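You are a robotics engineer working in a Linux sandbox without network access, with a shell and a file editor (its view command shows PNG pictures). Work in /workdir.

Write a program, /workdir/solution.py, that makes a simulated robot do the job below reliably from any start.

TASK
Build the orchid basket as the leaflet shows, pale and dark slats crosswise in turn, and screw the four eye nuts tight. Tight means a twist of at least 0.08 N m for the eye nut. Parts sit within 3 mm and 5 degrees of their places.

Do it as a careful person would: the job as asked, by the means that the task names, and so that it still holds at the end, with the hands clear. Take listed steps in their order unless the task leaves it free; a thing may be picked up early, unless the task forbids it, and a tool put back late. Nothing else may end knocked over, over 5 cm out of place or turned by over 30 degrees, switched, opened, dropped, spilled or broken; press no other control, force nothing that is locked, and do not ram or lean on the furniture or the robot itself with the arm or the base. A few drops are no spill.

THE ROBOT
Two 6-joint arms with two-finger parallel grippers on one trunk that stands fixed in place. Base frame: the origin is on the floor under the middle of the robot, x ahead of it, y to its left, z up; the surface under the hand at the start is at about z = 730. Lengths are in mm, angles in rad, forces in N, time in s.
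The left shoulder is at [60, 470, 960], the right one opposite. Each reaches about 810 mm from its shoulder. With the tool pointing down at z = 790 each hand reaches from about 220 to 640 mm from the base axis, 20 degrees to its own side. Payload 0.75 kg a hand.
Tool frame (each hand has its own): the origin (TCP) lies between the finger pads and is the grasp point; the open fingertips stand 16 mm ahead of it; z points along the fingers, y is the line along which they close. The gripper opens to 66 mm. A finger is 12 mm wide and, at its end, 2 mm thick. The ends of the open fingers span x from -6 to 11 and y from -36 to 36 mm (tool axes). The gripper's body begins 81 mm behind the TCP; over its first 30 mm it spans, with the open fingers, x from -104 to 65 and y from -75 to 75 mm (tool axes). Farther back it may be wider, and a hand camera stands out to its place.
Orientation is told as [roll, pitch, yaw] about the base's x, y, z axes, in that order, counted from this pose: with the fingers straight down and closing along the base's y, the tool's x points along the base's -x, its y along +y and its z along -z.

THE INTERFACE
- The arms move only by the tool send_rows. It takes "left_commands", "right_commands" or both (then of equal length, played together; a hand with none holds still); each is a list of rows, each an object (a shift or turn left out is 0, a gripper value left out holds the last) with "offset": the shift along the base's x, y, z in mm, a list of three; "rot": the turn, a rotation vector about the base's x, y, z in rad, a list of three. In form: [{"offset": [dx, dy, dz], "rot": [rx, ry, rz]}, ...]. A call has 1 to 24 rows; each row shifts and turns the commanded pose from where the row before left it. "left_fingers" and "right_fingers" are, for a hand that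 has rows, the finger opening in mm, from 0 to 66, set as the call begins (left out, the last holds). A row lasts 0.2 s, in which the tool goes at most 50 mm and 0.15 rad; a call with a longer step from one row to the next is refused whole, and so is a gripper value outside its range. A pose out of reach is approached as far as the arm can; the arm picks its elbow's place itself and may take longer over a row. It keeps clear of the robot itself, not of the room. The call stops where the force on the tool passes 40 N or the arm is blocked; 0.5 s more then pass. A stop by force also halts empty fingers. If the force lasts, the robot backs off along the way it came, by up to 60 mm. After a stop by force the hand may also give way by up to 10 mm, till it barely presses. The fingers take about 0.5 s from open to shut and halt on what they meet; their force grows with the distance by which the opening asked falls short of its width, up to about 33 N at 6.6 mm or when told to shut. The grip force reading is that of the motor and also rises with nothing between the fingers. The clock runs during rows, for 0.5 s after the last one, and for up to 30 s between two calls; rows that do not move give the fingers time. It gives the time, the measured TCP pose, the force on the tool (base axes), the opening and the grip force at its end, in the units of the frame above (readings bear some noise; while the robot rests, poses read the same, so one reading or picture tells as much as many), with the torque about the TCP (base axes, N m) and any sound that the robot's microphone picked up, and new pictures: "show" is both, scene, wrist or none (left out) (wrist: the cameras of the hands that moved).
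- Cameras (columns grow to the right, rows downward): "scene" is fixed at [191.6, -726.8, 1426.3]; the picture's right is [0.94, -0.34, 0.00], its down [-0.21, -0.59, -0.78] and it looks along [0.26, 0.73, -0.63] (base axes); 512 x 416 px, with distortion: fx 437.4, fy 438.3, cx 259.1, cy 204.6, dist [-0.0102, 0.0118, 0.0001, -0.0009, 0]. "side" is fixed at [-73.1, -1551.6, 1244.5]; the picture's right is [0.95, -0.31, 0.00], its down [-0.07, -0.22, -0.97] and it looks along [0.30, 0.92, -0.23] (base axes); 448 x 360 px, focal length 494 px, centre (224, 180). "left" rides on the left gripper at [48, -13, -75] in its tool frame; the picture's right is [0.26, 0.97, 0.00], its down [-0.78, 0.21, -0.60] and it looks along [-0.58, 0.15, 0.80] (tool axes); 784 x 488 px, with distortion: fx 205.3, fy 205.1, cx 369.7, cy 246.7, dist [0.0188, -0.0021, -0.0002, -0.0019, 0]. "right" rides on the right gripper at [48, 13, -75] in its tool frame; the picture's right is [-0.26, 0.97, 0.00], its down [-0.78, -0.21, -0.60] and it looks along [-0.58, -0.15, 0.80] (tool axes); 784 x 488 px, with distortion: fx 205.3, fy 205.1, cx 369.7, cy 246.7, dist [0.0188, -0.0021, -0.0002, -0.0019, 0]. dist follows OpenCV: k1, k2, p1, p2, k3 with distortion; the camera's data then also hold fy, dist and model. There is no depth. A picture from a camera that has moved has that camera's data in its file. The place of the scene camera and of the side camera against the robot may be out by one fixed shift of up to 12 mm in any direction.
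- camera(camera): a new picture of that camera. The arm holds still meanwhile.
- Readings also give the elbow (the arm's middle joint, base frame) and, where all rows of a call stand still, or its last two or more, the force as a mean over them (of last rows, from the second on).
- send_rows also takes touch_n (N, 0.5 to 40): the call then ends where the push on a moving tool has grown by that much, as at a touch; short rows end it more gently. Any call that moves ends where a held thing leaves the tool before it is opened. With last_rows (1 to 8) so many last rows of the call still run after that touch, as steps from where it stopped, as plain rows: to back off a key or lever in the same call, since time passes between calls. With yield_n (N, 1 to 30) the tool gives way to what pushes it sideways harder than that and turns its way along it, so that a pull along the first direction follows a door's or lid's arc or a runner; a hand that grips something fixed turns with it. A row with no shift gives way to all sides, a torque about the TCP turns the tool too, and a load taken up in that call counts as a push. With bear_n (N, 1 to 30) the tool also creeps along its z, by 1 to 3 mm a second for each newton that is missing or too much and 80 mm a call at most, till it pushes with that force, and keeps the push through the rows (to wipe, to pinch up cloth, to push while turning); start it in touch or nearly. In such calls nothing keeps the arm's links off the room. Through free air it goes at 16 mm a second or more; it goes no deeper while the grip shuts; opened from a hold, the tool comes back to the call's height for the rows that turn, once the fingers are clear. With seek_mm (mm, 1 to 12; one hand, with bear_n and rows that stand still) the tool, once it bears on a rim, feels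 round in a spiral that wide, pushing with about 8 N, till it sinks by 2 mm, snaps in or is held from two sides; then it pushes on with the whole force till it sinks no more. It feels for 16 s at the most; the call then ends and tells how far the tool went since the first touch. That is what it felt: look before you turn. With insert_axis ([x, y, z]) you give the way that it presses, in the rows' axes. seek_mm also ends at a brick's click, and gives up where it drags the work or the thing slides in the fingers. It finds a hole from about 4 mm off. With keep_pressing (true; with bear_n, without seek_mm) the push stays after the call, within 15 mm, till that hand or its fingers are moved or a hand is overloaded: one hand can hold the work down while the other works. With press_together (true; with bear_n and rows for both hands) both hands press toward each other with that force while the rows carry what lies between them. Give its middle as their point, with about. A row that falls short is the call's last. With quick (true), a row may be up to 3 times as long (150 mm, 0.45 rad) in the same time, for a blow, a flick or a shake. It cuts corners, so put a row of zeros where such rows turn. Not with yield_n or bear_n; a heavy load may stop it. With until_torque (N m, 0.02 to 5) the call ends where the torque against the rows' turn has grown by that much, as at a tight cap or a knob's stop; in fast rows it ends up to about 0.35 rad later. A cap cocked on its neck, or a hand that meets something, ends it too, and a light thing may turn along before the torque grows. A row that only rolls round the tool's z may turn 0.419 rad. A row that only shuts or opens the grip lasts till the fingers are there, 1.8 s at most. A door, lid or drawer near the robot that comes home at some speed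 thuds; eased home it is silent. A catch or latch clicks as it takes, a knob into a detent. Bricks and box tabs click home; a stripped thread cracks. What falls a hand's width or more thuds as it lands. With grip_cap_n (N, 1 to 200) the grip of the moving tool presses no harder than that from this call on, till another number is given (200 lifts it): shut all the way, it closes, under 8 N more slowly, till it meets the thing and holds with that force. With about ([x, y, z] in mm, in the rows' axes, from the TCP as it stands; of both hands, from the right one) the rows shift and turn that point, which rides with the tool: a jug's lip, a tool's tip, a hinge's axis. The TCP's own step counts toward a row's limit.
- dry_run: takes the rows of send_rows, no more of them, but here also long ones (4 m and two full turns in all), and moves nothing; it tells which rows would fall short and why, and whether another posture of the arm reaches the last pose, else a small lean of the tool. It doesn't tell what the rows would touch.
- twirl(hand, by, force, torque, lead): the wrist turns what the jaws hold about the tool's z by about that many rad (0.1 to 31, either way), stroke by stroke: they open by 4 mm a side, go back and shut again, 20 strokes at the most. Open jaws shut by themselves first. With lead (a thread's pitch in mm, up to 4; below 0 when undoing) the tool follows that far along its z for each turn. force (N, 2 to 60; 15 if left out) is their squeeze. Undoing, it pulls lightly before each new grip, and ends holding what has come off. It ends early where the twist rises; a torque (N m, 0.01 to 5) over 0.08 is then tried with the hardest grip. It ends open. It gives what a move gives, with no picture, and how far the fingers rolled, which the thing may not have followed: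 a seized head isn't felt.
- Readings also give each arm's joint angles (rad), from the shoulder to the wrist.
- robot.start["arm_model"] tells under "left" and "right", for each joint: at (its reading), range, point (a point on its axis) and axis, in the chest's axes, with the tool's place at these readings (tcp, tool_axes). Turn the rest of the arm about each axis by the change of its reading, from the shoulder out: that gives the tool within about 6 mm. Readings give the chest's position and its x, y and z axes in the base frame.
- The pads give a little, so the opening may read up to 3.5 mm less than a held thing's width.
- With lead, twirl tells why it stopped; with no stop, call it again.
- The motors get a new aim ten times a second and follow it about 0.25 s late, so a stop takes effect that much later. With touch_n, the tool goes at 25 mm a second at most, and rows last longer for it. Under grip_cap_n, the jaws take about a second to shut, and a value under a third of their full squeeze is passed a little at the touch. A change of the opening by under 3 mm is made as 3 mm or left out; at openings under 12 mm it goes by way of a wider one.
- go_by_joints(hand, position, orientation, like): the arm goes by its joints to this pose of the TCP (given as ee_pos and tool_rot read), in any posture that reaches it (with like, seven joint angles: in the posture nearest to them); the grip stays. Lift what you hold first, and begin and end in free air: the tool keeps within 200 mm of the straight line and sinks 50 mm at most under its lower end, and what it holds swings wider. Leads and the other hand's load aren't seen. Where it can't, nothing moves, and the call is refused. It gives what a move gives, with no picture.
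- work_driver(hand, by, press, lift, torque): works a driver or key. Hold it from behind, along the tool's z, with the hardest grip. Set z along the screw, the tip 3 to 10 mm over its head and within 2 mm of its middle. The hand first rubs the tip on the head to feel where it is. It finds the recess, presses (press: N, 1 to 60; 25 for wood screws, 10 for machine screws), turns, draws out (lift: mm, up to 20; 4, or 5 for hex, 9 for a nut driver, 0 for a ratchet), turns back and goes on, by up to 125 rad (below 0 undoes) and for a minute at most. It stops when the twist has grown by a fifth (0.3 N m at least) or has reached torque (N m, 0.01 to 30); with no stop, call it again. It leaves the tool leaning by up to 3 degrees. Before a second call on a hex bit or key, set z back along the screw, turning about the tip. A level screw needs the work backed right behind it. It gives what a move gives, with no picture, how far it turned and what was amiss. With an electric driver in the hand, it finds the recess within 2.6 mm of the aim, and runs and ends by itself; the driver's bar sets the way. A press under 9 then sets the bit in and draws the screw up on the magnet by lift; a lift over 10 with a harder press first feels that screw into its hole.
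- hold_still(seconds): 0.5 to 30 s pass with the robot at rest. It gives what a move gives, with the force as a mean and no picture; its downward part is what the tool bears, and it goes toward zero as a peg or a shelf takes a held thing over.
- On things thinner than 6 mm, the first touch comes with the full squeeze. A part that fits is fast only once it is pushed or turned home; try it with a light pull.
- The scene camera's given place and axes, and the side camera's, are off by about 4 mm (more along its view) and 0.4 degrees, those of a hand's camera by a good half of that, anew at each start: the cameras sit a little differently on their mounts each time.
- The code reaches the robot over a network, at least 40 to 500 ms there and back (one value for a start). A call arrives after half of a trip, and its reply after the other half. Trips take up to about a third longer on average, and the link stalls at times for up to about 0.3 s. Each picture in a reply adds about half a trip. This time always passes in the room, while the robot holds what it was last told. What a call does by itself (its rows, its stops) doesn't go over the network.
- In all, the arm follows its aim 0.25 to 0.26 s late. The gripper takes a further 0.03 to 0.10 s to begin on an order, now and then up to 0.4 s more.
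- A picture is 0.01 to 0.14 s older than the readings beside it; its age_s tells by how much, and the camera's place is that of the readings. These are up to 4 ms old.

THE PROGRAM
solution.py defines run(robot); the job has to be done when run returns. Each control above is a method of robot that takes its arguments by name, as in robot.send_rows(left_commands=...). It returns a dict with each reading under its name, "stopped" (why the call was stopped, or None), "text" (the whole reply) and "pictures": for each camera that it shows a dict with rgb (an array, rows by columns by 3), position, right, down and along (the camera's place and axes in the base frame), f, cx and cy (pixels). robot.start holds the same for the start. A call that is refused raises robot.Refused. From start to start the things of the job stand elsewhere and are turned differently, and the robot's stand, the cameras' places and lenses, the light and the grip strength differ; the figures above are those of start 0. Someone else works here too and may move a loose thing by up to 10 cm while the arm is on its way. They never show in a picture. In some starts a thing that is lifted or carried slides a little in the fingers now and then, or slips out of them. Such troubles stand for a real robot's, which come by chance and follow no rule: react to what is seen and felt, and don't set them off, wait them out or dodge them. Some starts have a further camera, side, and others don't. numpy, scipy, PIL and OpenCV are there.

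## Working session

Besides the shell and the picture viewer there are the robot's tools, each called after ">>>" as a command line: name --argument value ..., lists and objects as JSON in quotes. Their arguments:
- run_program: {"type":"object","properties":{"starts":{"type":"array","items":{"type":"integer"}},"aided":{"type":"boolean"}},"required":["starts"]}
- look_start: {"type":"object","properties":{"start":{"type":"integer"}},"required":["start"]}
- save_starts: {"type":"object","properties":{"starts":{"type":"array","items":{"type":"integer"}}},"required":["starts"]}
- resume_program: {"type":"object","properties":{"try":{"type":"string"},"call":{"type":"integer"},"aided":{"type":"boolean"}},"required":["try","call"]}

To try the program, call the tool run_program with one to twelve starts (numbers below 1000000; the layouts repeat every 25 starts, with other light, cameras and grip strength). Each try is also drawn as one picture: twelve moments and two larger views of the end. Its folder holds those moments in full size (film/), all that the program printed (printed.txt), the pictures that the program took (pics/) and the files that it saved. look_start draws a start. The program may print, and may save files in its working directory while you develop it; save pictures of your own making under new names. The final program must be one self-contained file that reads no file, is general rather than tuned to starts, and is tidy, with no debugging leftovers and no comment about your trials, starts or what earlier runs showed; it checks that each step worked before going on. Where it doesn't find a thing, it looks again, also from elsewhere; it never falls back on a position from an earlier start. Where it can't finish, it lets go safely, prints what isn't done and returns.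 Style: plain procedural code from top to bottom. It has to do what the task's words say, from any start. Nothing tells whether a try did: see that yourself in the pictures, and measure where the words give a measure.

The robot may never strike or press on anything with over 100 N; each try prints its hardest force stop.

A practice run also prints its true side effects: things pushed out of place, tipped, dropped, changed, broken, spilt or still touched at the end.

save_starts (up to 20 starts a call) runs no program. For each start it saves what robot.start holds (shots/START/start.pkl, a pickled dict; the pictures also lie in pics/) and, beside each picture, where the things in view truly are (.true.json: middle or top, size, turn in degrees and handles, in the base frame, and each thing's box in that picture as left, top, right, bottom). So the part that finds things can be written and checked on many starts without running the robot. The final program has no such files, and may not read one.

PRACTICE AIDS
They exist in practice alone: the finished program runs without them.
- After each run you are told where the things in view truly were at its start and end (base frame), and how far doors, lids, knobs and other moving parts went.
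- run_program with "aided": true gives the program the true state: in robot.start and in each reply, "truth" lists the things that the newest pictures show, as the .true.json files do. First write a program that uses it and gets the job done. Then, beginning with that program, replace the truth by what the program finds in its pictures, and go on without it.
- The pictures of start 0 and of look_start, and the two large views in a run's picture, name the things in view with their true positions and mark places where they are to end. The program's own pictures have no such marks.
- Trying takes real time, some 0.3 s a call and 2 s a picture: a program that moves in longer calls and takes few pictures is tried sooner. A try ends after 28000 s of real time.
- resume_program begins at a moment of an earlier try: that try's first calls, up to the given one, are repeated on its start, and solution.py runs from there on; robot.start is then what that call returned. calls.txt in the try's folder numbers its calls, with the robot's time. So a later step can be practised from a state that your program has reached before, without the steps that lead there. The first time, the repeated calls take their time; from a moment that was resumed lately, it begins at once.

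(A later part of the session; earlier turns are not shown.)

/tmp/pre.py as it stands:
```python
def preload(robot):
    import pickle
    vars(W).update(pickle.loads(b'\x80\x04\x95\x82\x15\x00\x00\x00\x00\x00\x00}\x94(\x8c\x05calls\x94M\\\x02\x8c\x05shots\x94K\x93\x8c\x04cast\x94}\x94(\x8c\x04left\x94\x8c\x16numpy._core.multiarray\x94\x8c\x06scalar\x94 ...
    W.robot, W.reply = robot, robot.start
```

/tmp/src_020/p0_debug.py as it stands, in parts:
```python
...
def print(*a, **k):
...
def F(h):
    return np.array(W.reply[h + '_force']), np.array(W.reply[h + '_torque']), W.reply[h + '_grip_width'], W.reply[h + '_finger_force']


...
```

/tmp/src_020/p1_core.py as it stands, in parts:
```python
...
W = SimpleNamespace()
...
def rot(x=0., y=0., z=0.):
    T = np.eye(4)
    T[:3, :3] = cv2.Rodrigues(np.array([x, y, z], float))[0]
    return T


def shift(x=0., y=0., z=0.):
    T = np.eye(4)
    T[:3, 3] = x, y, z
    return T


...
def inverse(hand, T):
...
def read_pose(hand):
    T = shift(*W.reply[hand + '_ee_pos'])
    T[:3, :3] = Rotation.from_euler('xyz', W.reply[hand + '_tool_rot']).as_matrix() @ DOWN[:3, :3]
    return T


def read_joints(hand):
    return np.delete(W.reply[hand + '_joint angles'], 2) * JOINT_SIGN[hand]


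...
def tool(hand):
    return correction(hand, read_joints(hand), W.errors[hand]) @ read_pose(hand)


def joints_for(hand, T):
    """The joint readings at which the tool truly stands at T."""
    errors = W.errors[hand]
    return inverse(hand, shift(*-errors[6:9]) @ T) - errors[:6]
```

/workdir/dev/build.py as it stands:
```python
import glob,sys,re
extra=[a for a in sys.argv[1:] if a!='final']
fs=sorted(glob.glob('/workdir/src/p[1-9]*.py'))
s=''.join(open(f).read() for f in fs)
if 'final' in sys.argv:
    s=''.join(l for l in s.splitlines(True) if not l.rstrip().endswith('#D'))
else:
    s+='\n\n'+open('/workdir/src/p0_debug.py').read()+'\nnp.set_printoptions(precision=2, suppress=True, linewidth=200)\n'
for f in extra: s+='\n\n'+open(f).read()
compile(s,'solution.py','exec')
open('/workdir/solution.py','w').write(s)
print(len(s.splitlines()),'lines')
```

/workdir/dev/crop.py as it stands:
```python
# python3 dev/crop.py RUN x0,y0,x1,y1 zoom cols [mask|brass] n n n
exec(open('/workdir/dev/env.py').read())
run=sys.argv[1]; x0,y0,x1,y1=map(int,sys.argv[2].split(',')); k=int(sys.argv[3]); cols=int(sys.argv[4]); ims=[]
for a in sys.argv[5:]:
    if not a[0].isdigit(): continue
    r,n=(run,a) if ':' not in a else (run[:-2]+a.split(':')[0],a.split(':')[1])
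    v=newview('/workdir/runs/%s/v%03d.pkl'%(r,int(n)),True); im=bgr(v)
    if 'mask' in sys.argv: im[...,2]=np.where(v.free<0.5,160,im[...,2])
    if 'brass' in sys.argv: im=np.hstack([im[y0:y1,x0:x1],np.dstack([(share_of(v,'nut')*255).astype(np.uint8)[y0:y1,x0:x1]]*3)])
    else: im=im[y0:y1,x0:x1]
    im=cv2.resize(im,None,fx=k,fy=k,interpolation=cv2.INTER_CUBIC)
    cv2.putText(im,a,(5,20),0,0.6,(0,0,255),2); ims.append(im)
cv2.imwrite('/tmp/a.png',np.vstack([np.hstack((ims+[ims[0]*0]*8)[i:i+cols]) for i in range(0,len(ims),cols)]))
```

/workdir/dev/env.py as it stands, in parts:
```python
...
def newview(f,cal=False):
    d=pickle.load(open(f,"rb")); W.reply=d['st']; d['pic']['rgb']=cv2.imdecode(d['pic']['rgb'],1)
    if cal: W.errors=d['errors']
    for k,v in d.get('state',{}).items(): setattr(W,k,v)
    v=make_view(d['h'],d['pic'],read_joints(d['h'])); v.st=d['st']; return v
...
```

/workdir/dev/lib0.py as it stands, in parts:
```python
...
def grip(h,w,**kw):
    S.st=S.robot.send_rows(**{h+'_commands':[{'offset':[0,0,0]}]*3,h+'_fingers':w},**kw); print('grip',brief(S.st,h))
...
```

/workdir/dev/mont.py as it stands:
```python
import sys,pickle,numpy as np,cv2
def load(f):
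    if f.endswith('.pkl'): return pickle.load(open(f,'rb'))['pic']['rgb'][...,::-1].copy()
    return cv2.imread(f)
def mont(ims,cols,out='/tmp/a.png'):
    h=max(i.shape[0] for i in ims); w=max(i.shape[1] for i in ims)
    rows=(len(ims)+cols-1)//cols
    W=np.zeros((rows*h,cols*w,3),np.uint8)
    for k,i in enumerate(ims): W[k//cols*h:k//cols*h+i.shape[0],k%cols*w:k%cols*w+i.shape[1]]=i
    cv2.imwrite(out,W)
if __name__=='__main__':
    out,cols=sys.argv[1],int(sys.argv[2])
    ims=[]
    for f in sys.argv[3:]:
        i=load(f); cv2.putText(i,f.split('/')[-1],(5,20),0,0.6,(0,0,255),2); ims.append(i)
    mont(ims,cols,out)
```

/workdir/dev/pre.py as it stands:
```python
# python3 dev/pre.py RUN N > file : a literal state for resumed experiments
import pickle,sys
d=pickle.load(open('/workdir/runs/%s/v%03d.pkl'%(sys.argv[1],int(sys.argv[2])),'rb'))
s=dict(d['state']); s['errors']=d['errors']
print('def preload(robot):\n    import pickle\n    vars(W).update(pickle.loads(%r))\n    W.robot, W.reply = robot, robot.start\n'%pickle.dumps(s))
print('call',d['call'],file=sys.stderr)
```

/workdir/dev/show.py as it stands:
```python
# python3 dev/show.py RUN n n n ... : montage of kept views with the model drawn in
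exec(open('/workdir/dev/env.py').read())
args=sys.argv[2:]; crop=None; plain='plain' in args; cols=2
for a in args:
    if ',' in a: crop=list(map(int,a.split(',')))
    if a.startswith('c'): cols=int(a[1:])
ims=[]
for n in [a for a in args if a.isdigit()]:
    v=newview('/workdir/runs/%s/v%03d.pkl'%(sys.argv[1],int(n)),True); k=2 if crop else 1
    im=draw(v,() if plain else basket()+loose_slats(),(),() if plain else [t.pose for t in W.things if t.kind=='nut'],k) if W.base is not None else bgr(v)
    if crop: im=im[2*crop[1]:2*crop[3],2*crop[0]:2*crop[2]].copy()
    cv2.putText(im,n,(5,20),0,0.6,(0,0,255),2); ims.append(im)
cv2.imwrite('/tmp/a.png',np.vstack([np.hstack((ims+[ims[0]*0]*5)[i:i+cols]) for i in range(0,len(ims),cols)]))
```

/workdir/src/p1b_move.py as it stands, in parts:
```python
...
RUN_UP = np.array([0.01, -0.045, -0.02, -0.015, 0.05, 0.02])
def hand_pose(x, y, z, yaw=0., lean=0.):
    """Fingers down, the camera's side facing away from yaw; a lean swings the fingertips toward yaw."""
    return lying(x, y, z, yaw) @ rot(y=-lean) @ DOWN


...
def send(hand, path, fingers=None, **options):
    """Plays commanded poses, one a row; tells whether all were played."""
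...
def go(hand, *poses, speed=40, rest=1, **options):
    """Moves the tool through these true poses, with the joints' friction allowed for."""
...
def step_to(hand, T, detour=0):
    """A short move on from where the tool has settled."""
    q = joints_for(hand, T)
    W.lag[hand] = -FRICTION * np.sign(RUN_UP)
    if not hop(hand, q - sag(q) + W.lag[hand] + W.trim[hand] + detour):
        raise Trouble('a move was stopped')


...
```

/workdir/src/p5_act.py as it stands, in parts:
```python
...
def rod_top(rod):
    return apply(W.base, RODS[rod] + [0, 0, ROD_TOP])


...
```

```bash
cd /workdir && sed 's/array//g' runs/021_start44/log.txt | cut -c1-170; python3 dev/crop.py 021_start44 250,100,510,330 3 2 brass 150 151
```

```text
  go left [344.43 400.55 852.03] [-0.25  0.04  2.29  0.04  0.81 -2.33] [ 1.22 -0.89  2.46]
== pick left nut [341.86 400.29 739.54] lean 0.0 [ 0.  0. 18.]
  go left [341.64 400.18 807.54] [-0.25  0.17  2.33  0.04  0.66 -2.34] [ 1.83 -0.98 -1.99]
[v148 call 606 t=1000 cpu=1]
sight nut [343.43 402.04 739.01] [ -0.8    2.2   -0.56 -12.31   1.34 -12.75] 0.88
  settle [-2.09  0.19 -1.94] [ 1.66  5.55  2.14 -7.91  0.32  8.84]
  settle [-0.15  0.63 -0.24] [ 0.5   0.42  0.68  4.3  -0.51 -2.57]
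[v149 call 611 t=1004 cpu=1]
sight nut [343.63 401.99 739.03] [ 0.13  0.16  0.02  4.47 -0.27 13.98] 0.86
closed [ 0.86 -0.65  0.03] [-0.43  1.35  0.14 -1.05 -5.11  5.89] (([-1.9,  0.6, 12.6]), ([-0.11,  0.01,  0.01]), 16.7, 32.7)
  go left [343.55 401.93 807.03] [-0.24  0.18  2.32  0.03  0.67 -2.32] [ 0.81 -0.6   1.52]
== start nut 3
  go left [441.09 159.13 900.78] [-0.69  0.54  1.33  0.02  1.3  -2.59] [ 0.29 -1.31  1.12]
[v150 call 615 t=1012 cpu=2]
held nut [  0.6    0.16   2.26  10.8    9.23 -42.83] 0.87 (([-10.1,   8.5,  -1.2]), ([-0.15, -0.26, -0.05]), 16.7, 32.9)
sight base [371.83 218.5  738.72] [ 0.13 -0.58 -0.28  1.03 -1.89 -0.04] 0.7
nut gap [-2.32  9.48 28.46] [-0.01 -0.01  1.  ]
  settle [ 0.93 -0.27  2.36] [-0.55 -3.13 -2.81  3.2   1.21 -3.22]
  settle [0.73 0.06 2.98] [-0.17 -5.96  0.    2.91  0.28  0.7 ]
  settle [ 0.6  -0.01  0.09] [ 0.63 -1.36  2.08  0.12 -4.69 -5.79]
  settle [-0.14  0.33 -0.04] [-0.93 -0.92  1.76  2.99 -0.7   0.8 ]
lag 3.0554295890309504 [ 1.7  0.1 11.3]
[v151 call 625 t=1020 cpu=2]
held nut [   1.77    0.43    2.48   23.63  -50.58 -362.83] 0.89 (([ 1.7,  0.1, 11.3]), ([ 0.16,  0.34, -0.05]), 15.8, 33.0)
sight base [371.63 219.32 739.  ] [-0.83 -0.2   0.28  0.42 -0.83 -0.91] 0.77
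nut gap [ 1.29 -1.8  -0.11] [-0.03  0.04  1.  ]
MISS nut
  go left [444.1  148.35 898.5 ] [-0.7   0.57  1.27  0.03  1.32 -2.6 ] [-0.7  -0.02 -4.88]
  go left [439.11 161.62 898.61] [-0.69  0.53  1.35  0.02  1.29 -2.58] [ 0.79 -1.06  0.51]
[v152 call 627 t=1025 cpu=2]
held nut [   1.37    0.48    2.51   33.85  -66.79 -379.8 ] 0.89 (([12.2, -9.9, -1.5]), ([ 0.16,  0.26, -0.01]), 15.8, 32.7)
sight base [369.6  220.61 738.47] [-1.3  -2.02 -0.53  0.54 -1.57 -3.83] 0.77
nut gap [-0.62  9.46 25.94] [-0.04  0.07  1.  ]
  settle [ 0.13  0.28 -0.09] [ 1.24  1.86 -2.97 -1.6   3.85  1.28]
  settle [-0.06  0.35 -0.07] [ 0.62  0.83 -1.2  -0.51  2.58  1.87]
lag 1.312817980706427 [0.8 1.2 5.9]
[v153 call 633 t=1029 cpu=2]
held nut [  -1.32    0.78    5.16   37.99 -132.49 -301.54] 0.89 (([0.8, 1.2, 5.9]), ([ 0.1 ,  0.18, -0.05]), 15.8, 33.0)
sight base [371.7  218.04 738.76] [  2.57   2.1    0.29   0.34   2.57 -22.17] 0.74
nut gap [-0.65  7.78  0.83] [-0.06  0.12  0.99]
MISS nut
  go left [440.91 151.69 896.51] [-0.7   0.56  1.31  0.02  1.3  -2.6 ] [-0.5   0.28 -4.66]
  go left [437.9  155.36 895.68] [-0.7   0.54  1.34  0.02  1.29 -2.59] [ 0.33 -1.1   0.93]
[v154 call 635 t=1033 cpu=3]
held nut [  -2.03    0.78    5.43   37.05 -104.57 -317.09] 0.89 (([ 12.9, -11.2,  -1.5]), ([0.19, 0.21, 0.03]), 15.5, 33.0)
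sight base [371.57 217.84 738.71] [ 0.2  -0.13 -0.06  0.06 -0.78  0.21] 0.76
nut gap [-3.38 11.11 26.2 ] [-0.05  0.1   0.99]
TROUBLE a nut has slid in the fingers
```

View /tmp/a.png

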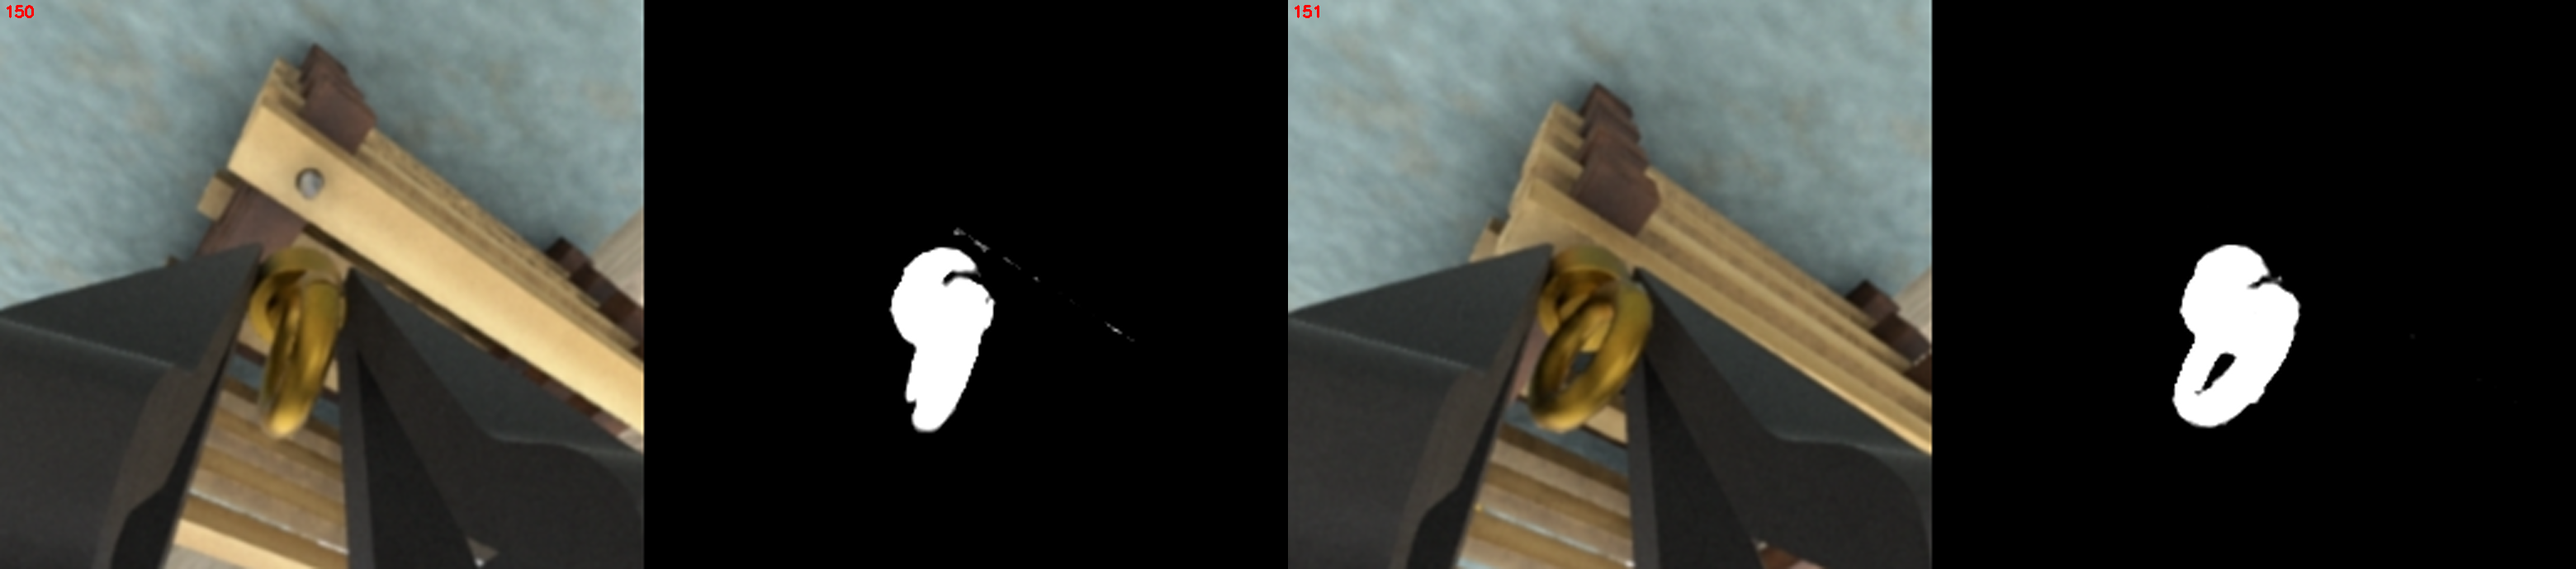

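```bash
cd /workdir && python3 dev/show.py 021_start44 150 151 152 153 200,20,560,330 c2
```

```text
(no output)
```

View /tmp/a.png

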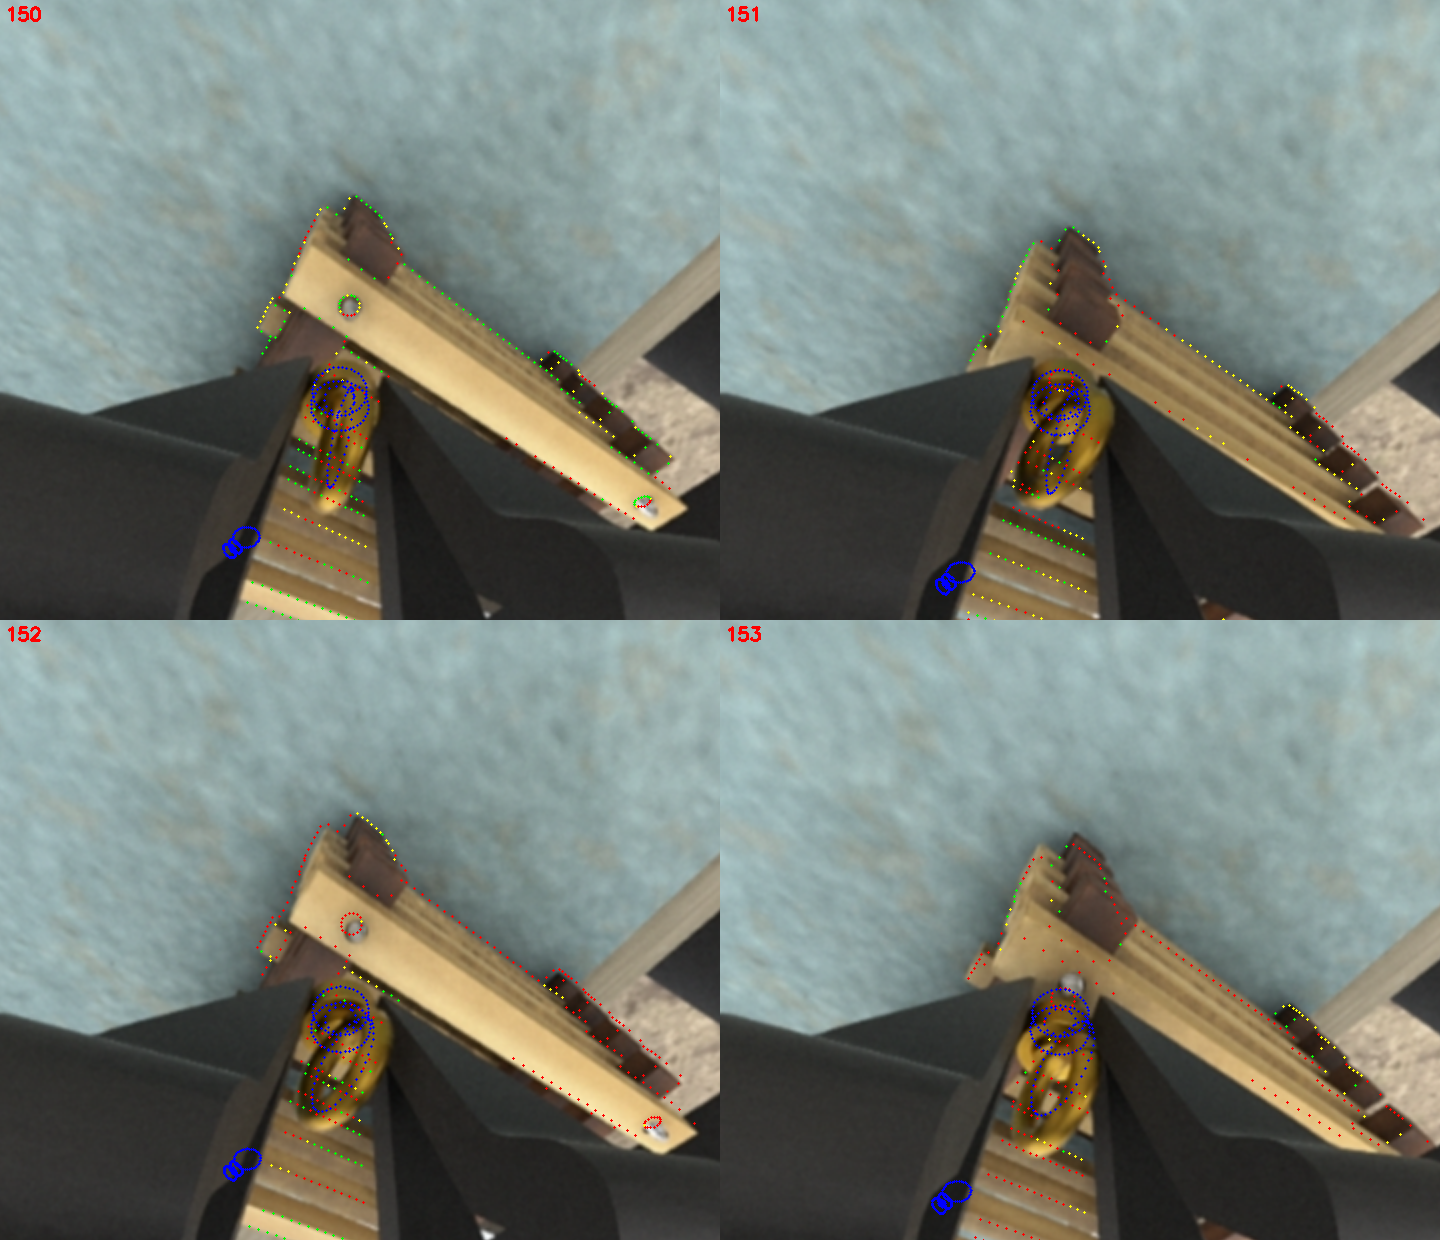

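```bash
cd /workdir && cat > /tmp/t5.py <<'E'
exec(open('/workdir/dev/env.py').read())
for n in (150,151,152,153,154):
    v=newview('/workdir/runs/021_start44/v%03d.pkl'%n,True)
    print(n,tool('left')[:3,3],tool('left')[:3,2],'rod',rod_top(3),'grip',W.held.grip[:3,3],'cmd-read',(inverse('left',W.command['left'])-inverse('left',read_pose('left')))*1000)
E
python3 /tmp/t5.py
cat > dev/e10.py <<'E'
def run(robot):
    preload(robot)
    T = hand_pose(441, 150, 930)
    T = T @ rot(z=-2.6 - joints_for('left', T)[5])
    go('left', shift(z=150) @ tool('left'), T)
    def show(tag):
        print(tag, 't %.2f' % W.reply['time_s'], tool('left')[:3, 3] - T[:3, 3], (read_joints('left') - joints_for('left', T)) * 1000, F('left')[0])
    def watch():
        for k in range(3):
            W.reply = robot.hold_still(seconds=0.5); show('   still')
    for k in range(3):
        step_to('left', T, RUN_UP); show('up'); watch()
        step_to('left', T); show('at'); watch()
        step_to('left', shift(z=-7) @ T); show('down'); watch()
    for k in range(3):
        step_to('left', T, RUN_UP); step_to('left', T); show('at')
        for j in range(3):
            send('left', [W.command['left']]); show('  row')
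    print(W.reply['text'])
E
python3 dev/build.py /tmp/pre.py dev/e10.py
```

```text
150 [441.38 157.82 901.9 ] [ 0. -0. -1.] rod [445.1  146.91 857.75] grip [ 0.86  0.   18.03] cmd-read [-0.21 -5.61 -9.79 -5.84  4.61  6.17]
151 [444.1  148.35 873.5 ] [ 0.  0. -1.] rod [444.39 147.   857.68] grip [ 1.46 -0.16 15.77] cmd-read [ -2.17  -0.2    4.68  -1.42 -11.21  -2.91]
152 [439.89 160.56 899.12] [ 0.   -0.01 -1.  ] rod [444.07 147.85 858.05] grip [ 2.63 -0.43 15.56] cmd-read [  2.69 -47.75   0.75  -0.07  -1.97  -1.15]
153 [440.91 151.69 871.51] [-0.  0. -1.] rod [441.7  149.05 857.67] grip [ 2.23 -0.48 15.52] cmd-read [-4.94 -0.98  0.52  3.12 -6.31 -4.36]
154 [438.22 154.26 896.61] [ 0.  0. -1.] rod [442.15 144.6  857.81] grip [-0.45 -0.78 12.88] cmd-read [  3.73 -49.34   4.43  -1.35  -8.49   3.13]
1855 lines
```

>>> resume_program --try "020_start44" --call 604

```text
start 44: the program ran to its end; ended at 1051 s after 52 calls; force stops 0; side effects: none; picture: runs/022_start44/film.png
truly, at the start (base frame, mm): basket base middle [490.0, 30.0, 798.0], turned -90.0 degrees; pale slat middle [454.0, 152.0, 746.0], turned -7.0 degrees; pale slat middle [520.0, -203.0, 746.0], turned 0.0 degrees; pale slat middle [520.0, 351.0, 746.0], turned 0.0 degrees; pale slat middle [357.0, 30.0, 746.0], turned -90.0 degrees; dark slat middle [520.0, -115.0, 746.0], turned 0.0 degrees; dark slat middle [520.0, 307.0, 746.0], turned 0.0 degrees; pale slat middle [520.0, -159.0, 746.0], turned 0.0 degrees; pale slat middle [520.0, 395.0, 746.0], turned 0.0 degrees; dark slat middle [313.0, 30.0, 746.0], turned -90.0 degrees; dark slat middle [520.0, 263.0, 746.0], turned 0.0 degrees; pale slat middle [520.0, -291.0, 746.0], turned 0.0 degrees; pale slat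 middle [520.0, 439.0, 746.0], turned 0.0 degrees; dark slat middle [520.0, 219.0, 746.0], turned 0.0 degrees; dark slat middle [520.0, -379.0, 746.0], turned 0.0 degrees; pale slat middle [520.0, -247.0, 746.0], turned 0.0 degrees
truly, at the end (base frame, mm): basket base middle [369.0, 220.0, 798.0], turned -89.0 degrees; pale slat middle [369.0, 148.0, 760.0], turned 0.0 degrees; pale slat middle [369.0, 291.0, 816.0], turned 1.0 degrees; pale slat middle [369.0, 196.0, 760.0], turned 0.0 degrees; pale slat middle [369.0, 244.0, 760.0], turned 0.0 degrees; dark slat middle [298.0, 219.0, 830.0], turned -89.0 degrees; dark slat middle [441.0, 220.0, 802.0], turned -90.0 degrees; pale slat middle [369.0, 148.0, 788.0], turned 1.0 degrees; pale slat middle [369.0, 292.0, 760.0], turned 0.0 degrees; dark slat middle [297.0, 220.0, 774.0], turned -90.0 degrees; dark slat middle [297.0, 219.0, 802.0], turned -89.0 degrees; pale slat middle [369.0, 291.0, 844.0], turned 1.0 degrees; pale slat middle [369.0, 291.0, 788.0], turned 1.0 degrees; dark slat middle [441.0, 221.0, 774.0], turned -89.0 degrees; dark slat middle [441.0, 220.0, 830.0], turned -90.0 degrees; pale slat middle [370.0, 148.0, 816.0], turned 1.0 degrees
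```

```bash
cd /workdir && sed 's/array//g' runs/022_start44/log.txt | cut -c1-170
```

```text
  go left [441. 150. 930.] [-0.7   0.53  1.24  0.02  1.4  -2.6 ] [ 1.18 -1.42 -0.24]
up t 1001.30 [-4.5   3.43  3.15] [  4.87   3.63 -15.03 -14.23  44.47  17.  ] [ 2.2 -4.2 -5.1]
   still t 1002.40 [-4.5   3.64  3.74] [  4.87   3.63 -15.03 -14.23  47.47  19.  ] [ 1.7 -1.3 -4.9]
   still t 1003.50 [-4.29  3.61  4.27] [  6.87   1.63 -17.03 -14.23  47.47  19.  ] [ 4.7 -4.5 -3.6]
   still t 1004.60 [-4.49  3.53  4.68] [  6.87   1.63 -17.03 -14.23  47.47  19.  ] [ 4.8 -4.5 -3.7]
at t 1005.40 [-0.43  0.09  0.14] [-0.13  3.63 -3.03 -0.23  2.47  8.  ] [ 1.1 -1.2  4.4]
   still t 1006.50 [-0.24 -0.02 -0.95] [-0.13  3.63 -1.03  0.77  0.47  6.  ] [ 2.2 -0.3  4.1]
   still t 1007.70 [-0.44 -0.03 -1.35] [-0.13  3.63 -1.03  0.77  0.47  6.  ] [1.1 0.1 3.8]
   still t 1008.80 [-0.64  0.09 -1.57] [-0.13  5.63 -1.03  0.77  0.47  6.  ] [ 0.  -1.4  3.3]
down t 1009.60 [-0.45  0.02 -7.65] [ -0.13   8.63  13.97   0.77 -20.53   6.  ] [ 1.5 -0.9  4.2]
   still t 1010.70 [-0.65 -0.   -8.17] [ -2.13   8.63  13.97   0.77 -20.53   6.  ] [ 1.9 -0.5  3.7]
   still t 1011.80 [-0.65 -0.02 -8.67] [ -2.13   8.63  13.97   0.77 -20.53   6.  ] [1.  0.  4.2]
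   still t 1012.90 [-0.76  0.09 -8.97] [ -2.13   8.63  15.97   0.77 -21.53   6.  ] [0.  1.  4.2]
up t 1013.80 [-5.81  3.94  2.77] [  4.87  -1.37  -5.03 -14.23  39.47  17.  ] [ 0.5 -1.1 -6.5]
   still t 1014.90 [-5.6   3.94  3.46] [  4.87  -1.37  -7.03 -16.23  40.47  17.  ] [ 0.6 -1.5 -5.9]
   still t 1016.00 [-5.5   3.93  4.37] [  4.87  -3.37  -7.03 -16.23  40.47  19.  ] [ 1.2 -2.  -5.8]
   still t 1017.10 [-5.29  3.94  4.87] [  4.87  -3.37  -8.03 -16.23  40.47  19.  ] [ 1.7 -1.8 -5.2]
at t 1018.00 [-0.02  0.66 -0.36] [ 0.87  1.63 -1.03 -0.23  0.47  8.  ] [ 1.5 -1.3  4.1]
   still t 1019.10 [-0.03  0.69 -1.06] [ 0.87  3.63 -0.03 -0.23 -0.53  8.  ] [ 2.3 -0.4  4.2]
   still t 1020.20 [-0.23  0.68 -1.36] [ 0.87  3.63 -0.03 -0.23 -0.53  8.  ] [0.4 0.8 3.8]
   still t 1021.30 [-0.24  0.78 -1.88] [-0.13  3.63  1.97 -0.23 -0.53  8.  ] [-0.1  1.1  3.4]
down t 1022.10 [-0.24  0.42 -7.56] [ -0.13   8.63  13.97  -0.23 -20.53   8.  ] [ 1.8 -0.5  4.2]
   still t 1023.20 [-0.45  0.42 -8.15] [ -0.13   8.63  15.97  -0.23 -21.53   8.  ] [ 0.6 -0.8  4.5]
   still t 1024.40 [-0.65  0.41 -8.46] [ -0.13   8.63  15.97   0.77 -21.53   8.  ] [1.3 0.4 3.9]
   still t 1025.50 [-0.85  0.5  -8.96] [ -0.13   8.63  15.97   0.77 -21.53   8.  ] [ 0.5 -0.5  3.7]
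up t 1026.40 [-4.99  4.13  2.68] [  6.87  -0.37  -7.03 -16.23  39.47  19.  ] [ 0.6 -0.8 -5.7]
   still t 1027.50 [-5.4   4.05  3.58] [  6.87  -0.37  -8.03 -16.23  42.47  19.  ] [ 0.8 -1.2 -6. ]
   still t 1028.60 [-4.89  3.73  4.09] [  6.87  -1.37 -10.03 -16.23  42.47  19.  ] [ 0.9 -2.3 -5.6]
   still t 1029.70 [-4.69  3.74  4.59] [  6.87  -1.37 -10.03 -16.23  42.47  19.  ] [ 1.8 -2.1 -4.4]
at t 1030.60 [-0.13 -0.04 -0.06] [-0.13  3.63 -5.03 -0.23  4.47  8.  ] [ 1.5 -2.1  4.5]
   still t 1031.70 [-0.14  0.09 -1.46] [-0.13  5.63 -1.03 -0.23  0.47  8.  ] [ 1.7 -0.3  3.3]
   still t 1032.80 [-0.34  0.08 -1.87] [-0.13  5.63 -1.03 -0.23 -0.53  8.  ] [ 1.9 -0.3  3.9]
   still t 1033.90 [-0.54  0.19 -1.97] [-0.13  5.63 -0.03 -0.23 -0.53  8.  ] [ 0.8 -0.5  3. ]
down t 1034.70 [-0.34 -0.08 -7.34] [ -0.13   8.63  12.97  -0.23 -20.53   6.  ] [ 1.6 -1.7  4.1]
   still t 1035.80 [-0.55 -0.19 -8.04] [ -0.13   8.63  13.97  -0.23 -20.53   6.  ] [ 1.4 -1.   3.9]
   still t 1037.00 [-0.64 -0.1  -8.34] [ -0.13   8.63  13.97  -0.23 -20.53   6.  ] [0.4 0.2 4.6]
   still t 1038.00 [-0.95 -0.09 -8.54] [ -0.13   8.63  15.97  -0.23 -20.53   6.  ] [0.8 0.6 3.8]
at t 1039.80 [-0.63 -0.03 -0.13] [-0.13 -1.37  3.97 -2.23 -4.53  8.  ] [ 1.3 -0.2  4.7]
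  row t 1040.70 [-0.43 -0.01 -1.03] [-0.13 -0.37  5.97 -0.23 -7.53  8.  ] [ 1.7 -0.1  4. ]
  row t 1041.50 [-0.53 -0.02 -1.23] [-0.13 -0.37  5.97 -0.23 -7.53  8.  ] [ 0.8 -0.4  4. ]
  row t 1042.30 [-0.64 -0.02 -1.53] [-0.13 -0.37  6.97 -0.23 -7.53  8.  ] [0.5 0.3 3.3]
at t 1044.00 [-0.11  0.29  0.38] [ 2.87  1.63 -1.03 -6.23  0.47  5.  ] [ 1.6 -1.4  4.5]
  row t 1044.80 [-0.32 -0.11 -0.54] [ 0.87  3.63 -1.03 -6.23 -0.53  5.  ] [ 1.8 -0.2  3.4]
  row t 1045.70 [-0.42 -0.11 -0.84] [ 0.87  3.63 -0.03 -6.23 -0.53  5.  ] [ 1.9 -0.7  4. ]
  row t 1046.50 [-0.52 -0.11 -1.04] [ 0.87  3.63 -0.03 -6.23 -0.53  5.  ] [1.9 0.3 3.3]
at t 1048.20 [0.3  0.48 0.08] [ 2.87 -0.37  1.97 -6.23 -4.53  6.  ] [ 2.1 -1.2  3.3]
  row t 1049.00 [ 0.4  -0.02 -1.01] [ 2.87  1.63  1.97 -6.23 -6.53  6.  ] [0.3 0.2 4.3]
  row t 1049.80 [ 0.3  -0.03 -1.31] [ 2.87  1.63  1.97 -6.23 -6.53  6.  ] [0.3 0.4 3.9]
  row t 1050.70 [ 0.19 -0.02 -1.5 ] [ 2.87  1.63  3.97 -6.23 -6.53  6.  ] [-0.1  0.6  2.9]
time_s: 1050.7
left_ee_pos: [439.6, 154.5, 927.4]
left_tool_rot: [-0.004, -0.028, 1.89]
left_force: [-0.1, 0.6, 2.9]
left_mean force: [0.38, 0.01, 3.46]
left_torque: [0.14, 0.25, -0.01]
left_grip_width: 23.9
left_finger_force: 0.0
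left_joint angles: [0.7, 0.534, 0.0, 1.241, -0.017, 1.389, 2.594]
left_elbow: [216.0, 338.0, 1188.0]
right_ee_pos: [270.8, -442.7, 982.2]
right_tool_rot: [-0.019, -0.019, 0.094]
right_force: [0.2, -0.2, 0.1]
right_mean force: [0.37, -0.03, 0.07]
right_torque: [0.01, 0.03, -0.06]
right_grip_width: 29.8
right_finger_force: 0.0
right_joint angles: [0.148, -0.468, 0.0, 2.283, -0.021, 1.309, 0.059]
right_elbow: [-21.0, -482.0, 1255.2]
left joints allow a turn about the tool's z of: [5.585, -0.349]
chest position: [-0.2, -0.0, 960.0]
chest axes: [[1.0, 0.0, 0.0], [0.0, 1.0, 0.0], [0.0, 0.0, 1.0]]
```

```bash
cd /workdir; ls; ls src dev runs; wc -l src/*; cat src/p1_core.py src/p1b_move.py
```

```text
dev
pics
plotlay.py
runs
shots
show_truth.py
solution.py
src
start0
states
dev:
build.py
calfit.py
crop.py
dry.py
e1.py
e10.py
e2.py
e3.py
e4.py
e5.py
e6.py
e7.py
e8.py
e9.py
env.py
ex.py
ins.py
lib0.py
mont.py
old
plot.py
pre.py
s9.py
show.py
src_016
state.py
top.py
vis0.py

runs:
003_start0
004_start0
005_start2
005_start27
006_start4
007_start4
008_start0
008_start20
008_start3
008_start9
009_start0
010_start9
011_start9
012_start9
013_start9
014_start1
014_start10
014_start11
014_start12
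014_start13
014_start14
014_start2
014_start4
014_start5
014_start6
014_start7
014_start8
015_start15
015_start16
015_start17
015_start18
015_start19
015_start21
015_start22
015_start23
015_start24
016_start0
016_start6
016_start8
017_start8
018_start8
019_start8
020_start40
020_start41
020_start42
020_start43
020_start44
020_start45
020_start46
020_start47
020_start48
020_start49
020_start50
020_start51
021_start44
022_start44

src:
p0_debug.py
p1_core.py
p1b_move.py
p2_cal.py
p3_see.py
p4_plan.py
p5_act.py
p6_job.py
   30 src/p0_debug.py
  119 src/p1_core.py
  142 src/p1b_move.py
  151 src/p2_cal.py
  468 src/p3_see.py
  317 src/p4_plan.py
  444 src/p5_act.py
  152 src/p6_job.py
 1823 total
"""Builds the orchid basket and screws its four eye nuts tight.

Both hand cameras survey the mat, and its texture serves to calibrate the arms.
The base is set where the left hand reaches all of it; the right hand passes the
far parts over. Lengths are in mm, angles in rad, poses are 4 x 4 matrices.
"""
from itertools import islice, product
from types import SimpleNamespace

import cv2
import numpy as np
from scipy.optimize import least_squares
from scipy.spatial import cKDTree
from scipy.spatial.transform import Rotation

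HANDS = ('left', 'right')
SHOULDER = {'left': np.array([60., 470, 960]), 'right': np.array([60., -470, 960])}
JOINT_SIGN = {'left': np.array([-1, 1, 1, -1, 1, -1]), 'right': np.ones(6)}
UPPER_ARM, FOREARM, HAND, ELBOW_BEND = 305.94, 300., 200., 0.1974
DOWN = np.diag([-1., 1, -1, 1])
MAT_Z = 739.

W = SimpleNamespace()


class Trouble(Exception):
    """A step did not work."""


# ---------------------------------------------------------------- geometry

def rot(x=0., y=0., z=0.):
    T = np.eye(4)
    T[:3, :3] = cv2.Rodrigues(np.array([x, y, z], float))[0]
    return T


def shift(x=0., y=0., z=0.):
    T = np.eye(4)
    T[:3, 3] = x, y, z
    return T


def lying(x, y, z, yaw):
    return shift(x, y, z) @ rot(z=yaw)


def inv(T):
    out = np.eye(4)
    out[:3, :3] = T[:3, :3].T
    out[:3, 3] = -T[:3, :3].T @ T[:3, 3]
    return out


def apply(T, points):
    return np.asarray(points, float) @ T[:3, :3].T + T[:3, 3]


def turn_of(T):
    return Rotation.from_matrix(T[:3, :3]).as_rotvec()


def yaw_of(T):
    return np.arctan2(T[1, 0], T[0, 0])


def wrap(angle, period=2 * np.pi):
    return (angle + period / 2) % period - period / 2


def norm(v):
    return np.linalg.norm(v, axis=-1)


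# ---------------------------------------------------------------- arm model

def forward(hand, q):
    return (shift(*SHOULDER[hand]) @ rot(z=q[0]) @ rot(y=q[1] + ELBOW_BEND) @ shift(z=UPPER_ARM)
            @ rot(y=q[2] - ELBOW_BEND) @ shift(z=FOREARM) @ rot(z=q[3]) @ rot(y=q[4]) @ rot(z=q[5])
            @ shift(z=HAND))


def inverse(hand, T):
    wrist = T[:3, 3] - HAND * T[:3, 2] - SHOULDER[hand]
    d = min(norm(wrist), UPPER_ARM + FOREARM - 0.1)
    heading = np.arctan2(wrist[1], wrist[0])
    lift = (np.arctan2(np.hypot(wrist[0], wrist[1]), wrist[2]) - ELBOW_BEND
            - np.arccos((UPPER_ARM ** 2 + d * d - FOREARM ** 2) / (2 * UPPER_ARM * d)))
    elbow = ELBOW_BEND + np.arccos((d * d - UPPER_ARM ** 2 - FOREARM ** 2) / (2 * UPPER_ARM * FOREARM))
    rest = rot(y=-lift - elbow) @ rot(z=-heading) @ T
    roll = wrap(np.arctan2(rest[1, 2], rest[0, 2]), np.pi)
    rest = rot(z=-roll) @ rest
    return np.array([heading, lift, elbow, roll, np.arctan2(rest[0, 2], rest[2, 2]),
                     np.arctan2(rest[1, 0], rest[1, 1])])


def read_pose(hand):
    T = shift(*W.reply[hand + '_ee_pos'])
    T[:3, :3] = Rotation.from_euler('xyz', W.reply[hand + '_tool_rot']).as_matrix() @ DOWN[:3, :3]
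    return T


def read_joints(hand):
    return np.delete(W.reply[hand + '_joint angles'], 2) * JOINT_SIGN[hand]


def correction(hand, q, errors):
    """Takes a pose as read to the true one; errors are six joint offsets and a shift."""
    return shift(*errors[6:9]) @ forward(hand, q + errors[:6]) @ inv(forward(hand, q))


def tool(hand):
    return correction(hand, read_joints(hand), W.errors[hand]) @ read_pose(hand)


def joints_for(hand, T):
    """The joint readings at which the tool truly stands at T."""
    errors = W.errors[hand]
    return inverse(hand, shift(*-errors[6:9]) @ T) - errors[:6]


# ---------------------------------------------------------------- moving

STRETCH = 587.
FRICTION = np.array([0.003, 0.021, 0.006, 0.003, 0.005, 0.003])
RUN_UP = np.array([0.01, -0.045, -0.02, -0.015, 0.05, 0.02])


def hand_pose(x, y, z, yaw=0., lean=0.):
    """Fingers down, the camera's side facing away from yaw; a lean swings the fingertips toward yaw."""
    return lying(x, y, z, yaw) @ rot(y=-lean) @ DOWN


def reachable(hand, T, spare=0.):
    wrist = T[:3, 3] - HAND * T[:3, 2] - SHOULDER[hand]
    if norm(wrist) > STRETCH - 2 * spare or norm(wrist[:2]) < 170 + 2 * spare:
        return False
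    q, spare = joints_for(hand, T), 0.01 * spare
    return q[1] < 1.2 - spare and abs(q[3]) < 1.35 - spare and 0.3 + spare < q[4] < 2.1 - spare and abs(q[5]) < 2.97 - spare


def send(hand, path, fingers=None, **options):
    """Plays commanded poses, one a row; tells whether all were played."""
    if fingers is not None:
        options[hand + '_fingers'] = float(fingers)
    show = options.pop('show', None)
    for first in range(0, len(path), 24):
        rows = []
        for T in path[first:first + 24]:
            last, W.command[hand] = W.command[hand], T
            rows.append({'offset': (T[:3, 3] - last[:3, 3]).tolist(), 'rot': turn_of(T @ inv(last)).tolist()})
        if show and first + 24 >= len(path):
            options['show'] = show
        W.reply = W.robot.send_rows(**{hand + '_commands': rows}, **options)
        W.calls += 1  #D
        if W.reply['stopped']:
            print('STOP', W.calls, W.reply['stopped'])  #D
            W.command[hand] = read_pose(hand)
            return False
        if W.reply.get('sound') or W.reply.get('sounds'): print('SOUND', W.reply.get('sound'), W.reply.get('sounds'))  #D
    return True


def between(hand, start, end, speed):
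    """Poses along the straight line, eased at both ends, with the wrist rolling within its range."""
    rolls = [inverse(hand, T)[5] for T in (start, end)]
    a, b = (T @ rot(z=-roll) for T, roll in zip((start, end), rolls))
    swing, way = turn_of(b @ inv(a)), end[:3, 3] - start[:3, 3]
    count = int(max(norm(way) / speed, (norm(swing) + abs(rolls[1] - rolls[0])) / 0.12) * 1.2) + 1
    pace = np.minimum(np.minimum(np.arange(count) + 0.6, np.arange(count)[::-1] + 0.6) / min(2.5, 0.15 * count + 0.5), 1)
    path = []
    for share in np.cumsum(pace) / pace.sum():
        T = rot(*swing * share) @ a @ rot(z=rolls[0] + (rolls[1] - rolls[0]) * share)
        T[:3, 3] = start[:3, 3] + way * share
        path.append(T)
    return path


def sag(q):
    """How far gravity pulls the joints off their command."""
    forearm = np.sin(q[1] + q[2])
    return np.array([0, 0.024 * np.sin(q[1] + ELBOW_BEND) + 0.011 * forearm, 0.008 * forearm, 0, 0, 0])


def go(hand, *poses, speed=40, rest=1, **options):
    """Moves the tool through these true poses, with the joints' friction allowed for."""
    path, now = [], read_joints(hand)
    for T in poses:
        q = joints_for(hand, T)
        W.lag[hand] = np.clip(W.lag[hand] + q - now, -FRICTION, FRICTION)
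        path += between(hand, path[-1] if path else W.command[hand], forward(hand, q - sag(q) + W.lag[hand]), speed)
        now = q
    if not send(hand, path + path[-1:] * rest, **options):
        raise Trouble('a move was stopped')
    print('  go', hand, T[:3, 3], q, tool(hand)[:3, 3] - T[:3, 3])  #D


def hop(hand, q):
    """A short move by the joints to these commanded angles, which repeats far better than rows do."""
    T = forward(hand, q)
    angles = Rotation.from_matrix(T[:3, :3] @ DOWN[:3, :3]).as_euler('xyz')
    try:
        W.reply = W.robot.go_by_joints(hand=hand, position=T[:3, 3].tolist(), orientation=angles.tolist(),
                                       like=np.insert(q * JOINT_SIGN[hand], 2, 0).tolist())
    except W.robot.Refused:
        print('hop refused')  #D
        return send(hand, between(hand, W.command[hand], T, 10) + [T])
    W.calls += 1  #D
    if W.reply['stopped']: print('STOP hop', W.calls, W.reply['stopped'])  #D
    W.command[hand] = read_pose(hand) if W.reply['stopped'] else T
    return not W.reply['stopped']


def stay(hand):
    """Makes the commanded pose known again after a stop."""
    hop(hand, read_joints(hand) - sag(read_joints(hand)))
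    W.lag[hand] = np.zeros(6)


def step_to(hand, T, detour=0):
    """A short move on from where the tool has settled."""
    q = joints_for(hand, T)
    W.lag[hand] = -FRICTION * np.sign(RUN_UP)
    if not hop(hand, q - sag(q) + W.lag[hand] + W.trim[hand] + detour):
        raise Trouble('a move was stopped')


def settle(hand, T, tolerance, points=((0, 0, 0),)):
    """Brings these points of the tool over their places at T, always by the same run-up from above."""
    for attempt in range(7):
        step_to(hand, T, RUN_UP)
        step_to(hand, T)
        gap = apply(tool(hand), points) - apply(T, points)
        error = inverse(hand, read_pose(hand)) - joints_for(hand, T)
        print('  settle', gap.ravel(), error * 1000)  #D
        if np.abs(gap).max() > (9 if attempt else 16):
            raise Trouble('the hand is held off its place')
        if norm(gap[:, :2]).max() < tolerance * (1 + 0.2 * attempt) and np.abs(gap[:, 2]).max() < 1 + tolerance:
            break
        W.trim[hand] = np.clip(W.trim[hand] - error * (0.6 if attempt else 0.9), -0.03, 0.03)


def set_fingers(hand, width):
    for _ in range(2):
        if send(hand, [W.command[hand]] * 2, fingers=width):
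            return
        stay(hand)
    raise Trouble('the fingers are held up')


def look(hand, *poses, **options):
    """Goes through the poses, comes to rest and takes a picture."""
    if poses:
        go(hand, *poses, rest=4, show='wrist', **options)
    if not poses or hand not in (W.reply.get('pictures') or {}):
        W.reply = {**W.reply, **W.robot.camera(camera=hand)}
        W.calls += 1  #D
    if W.held and W.held.hand == hand:
        W.held.thing.pose = tool(hand) @ W.held.grip
    keep(hand)  #D
    return make_view(hand, W.reply['pictures'][hand], read_joints(hand))
```

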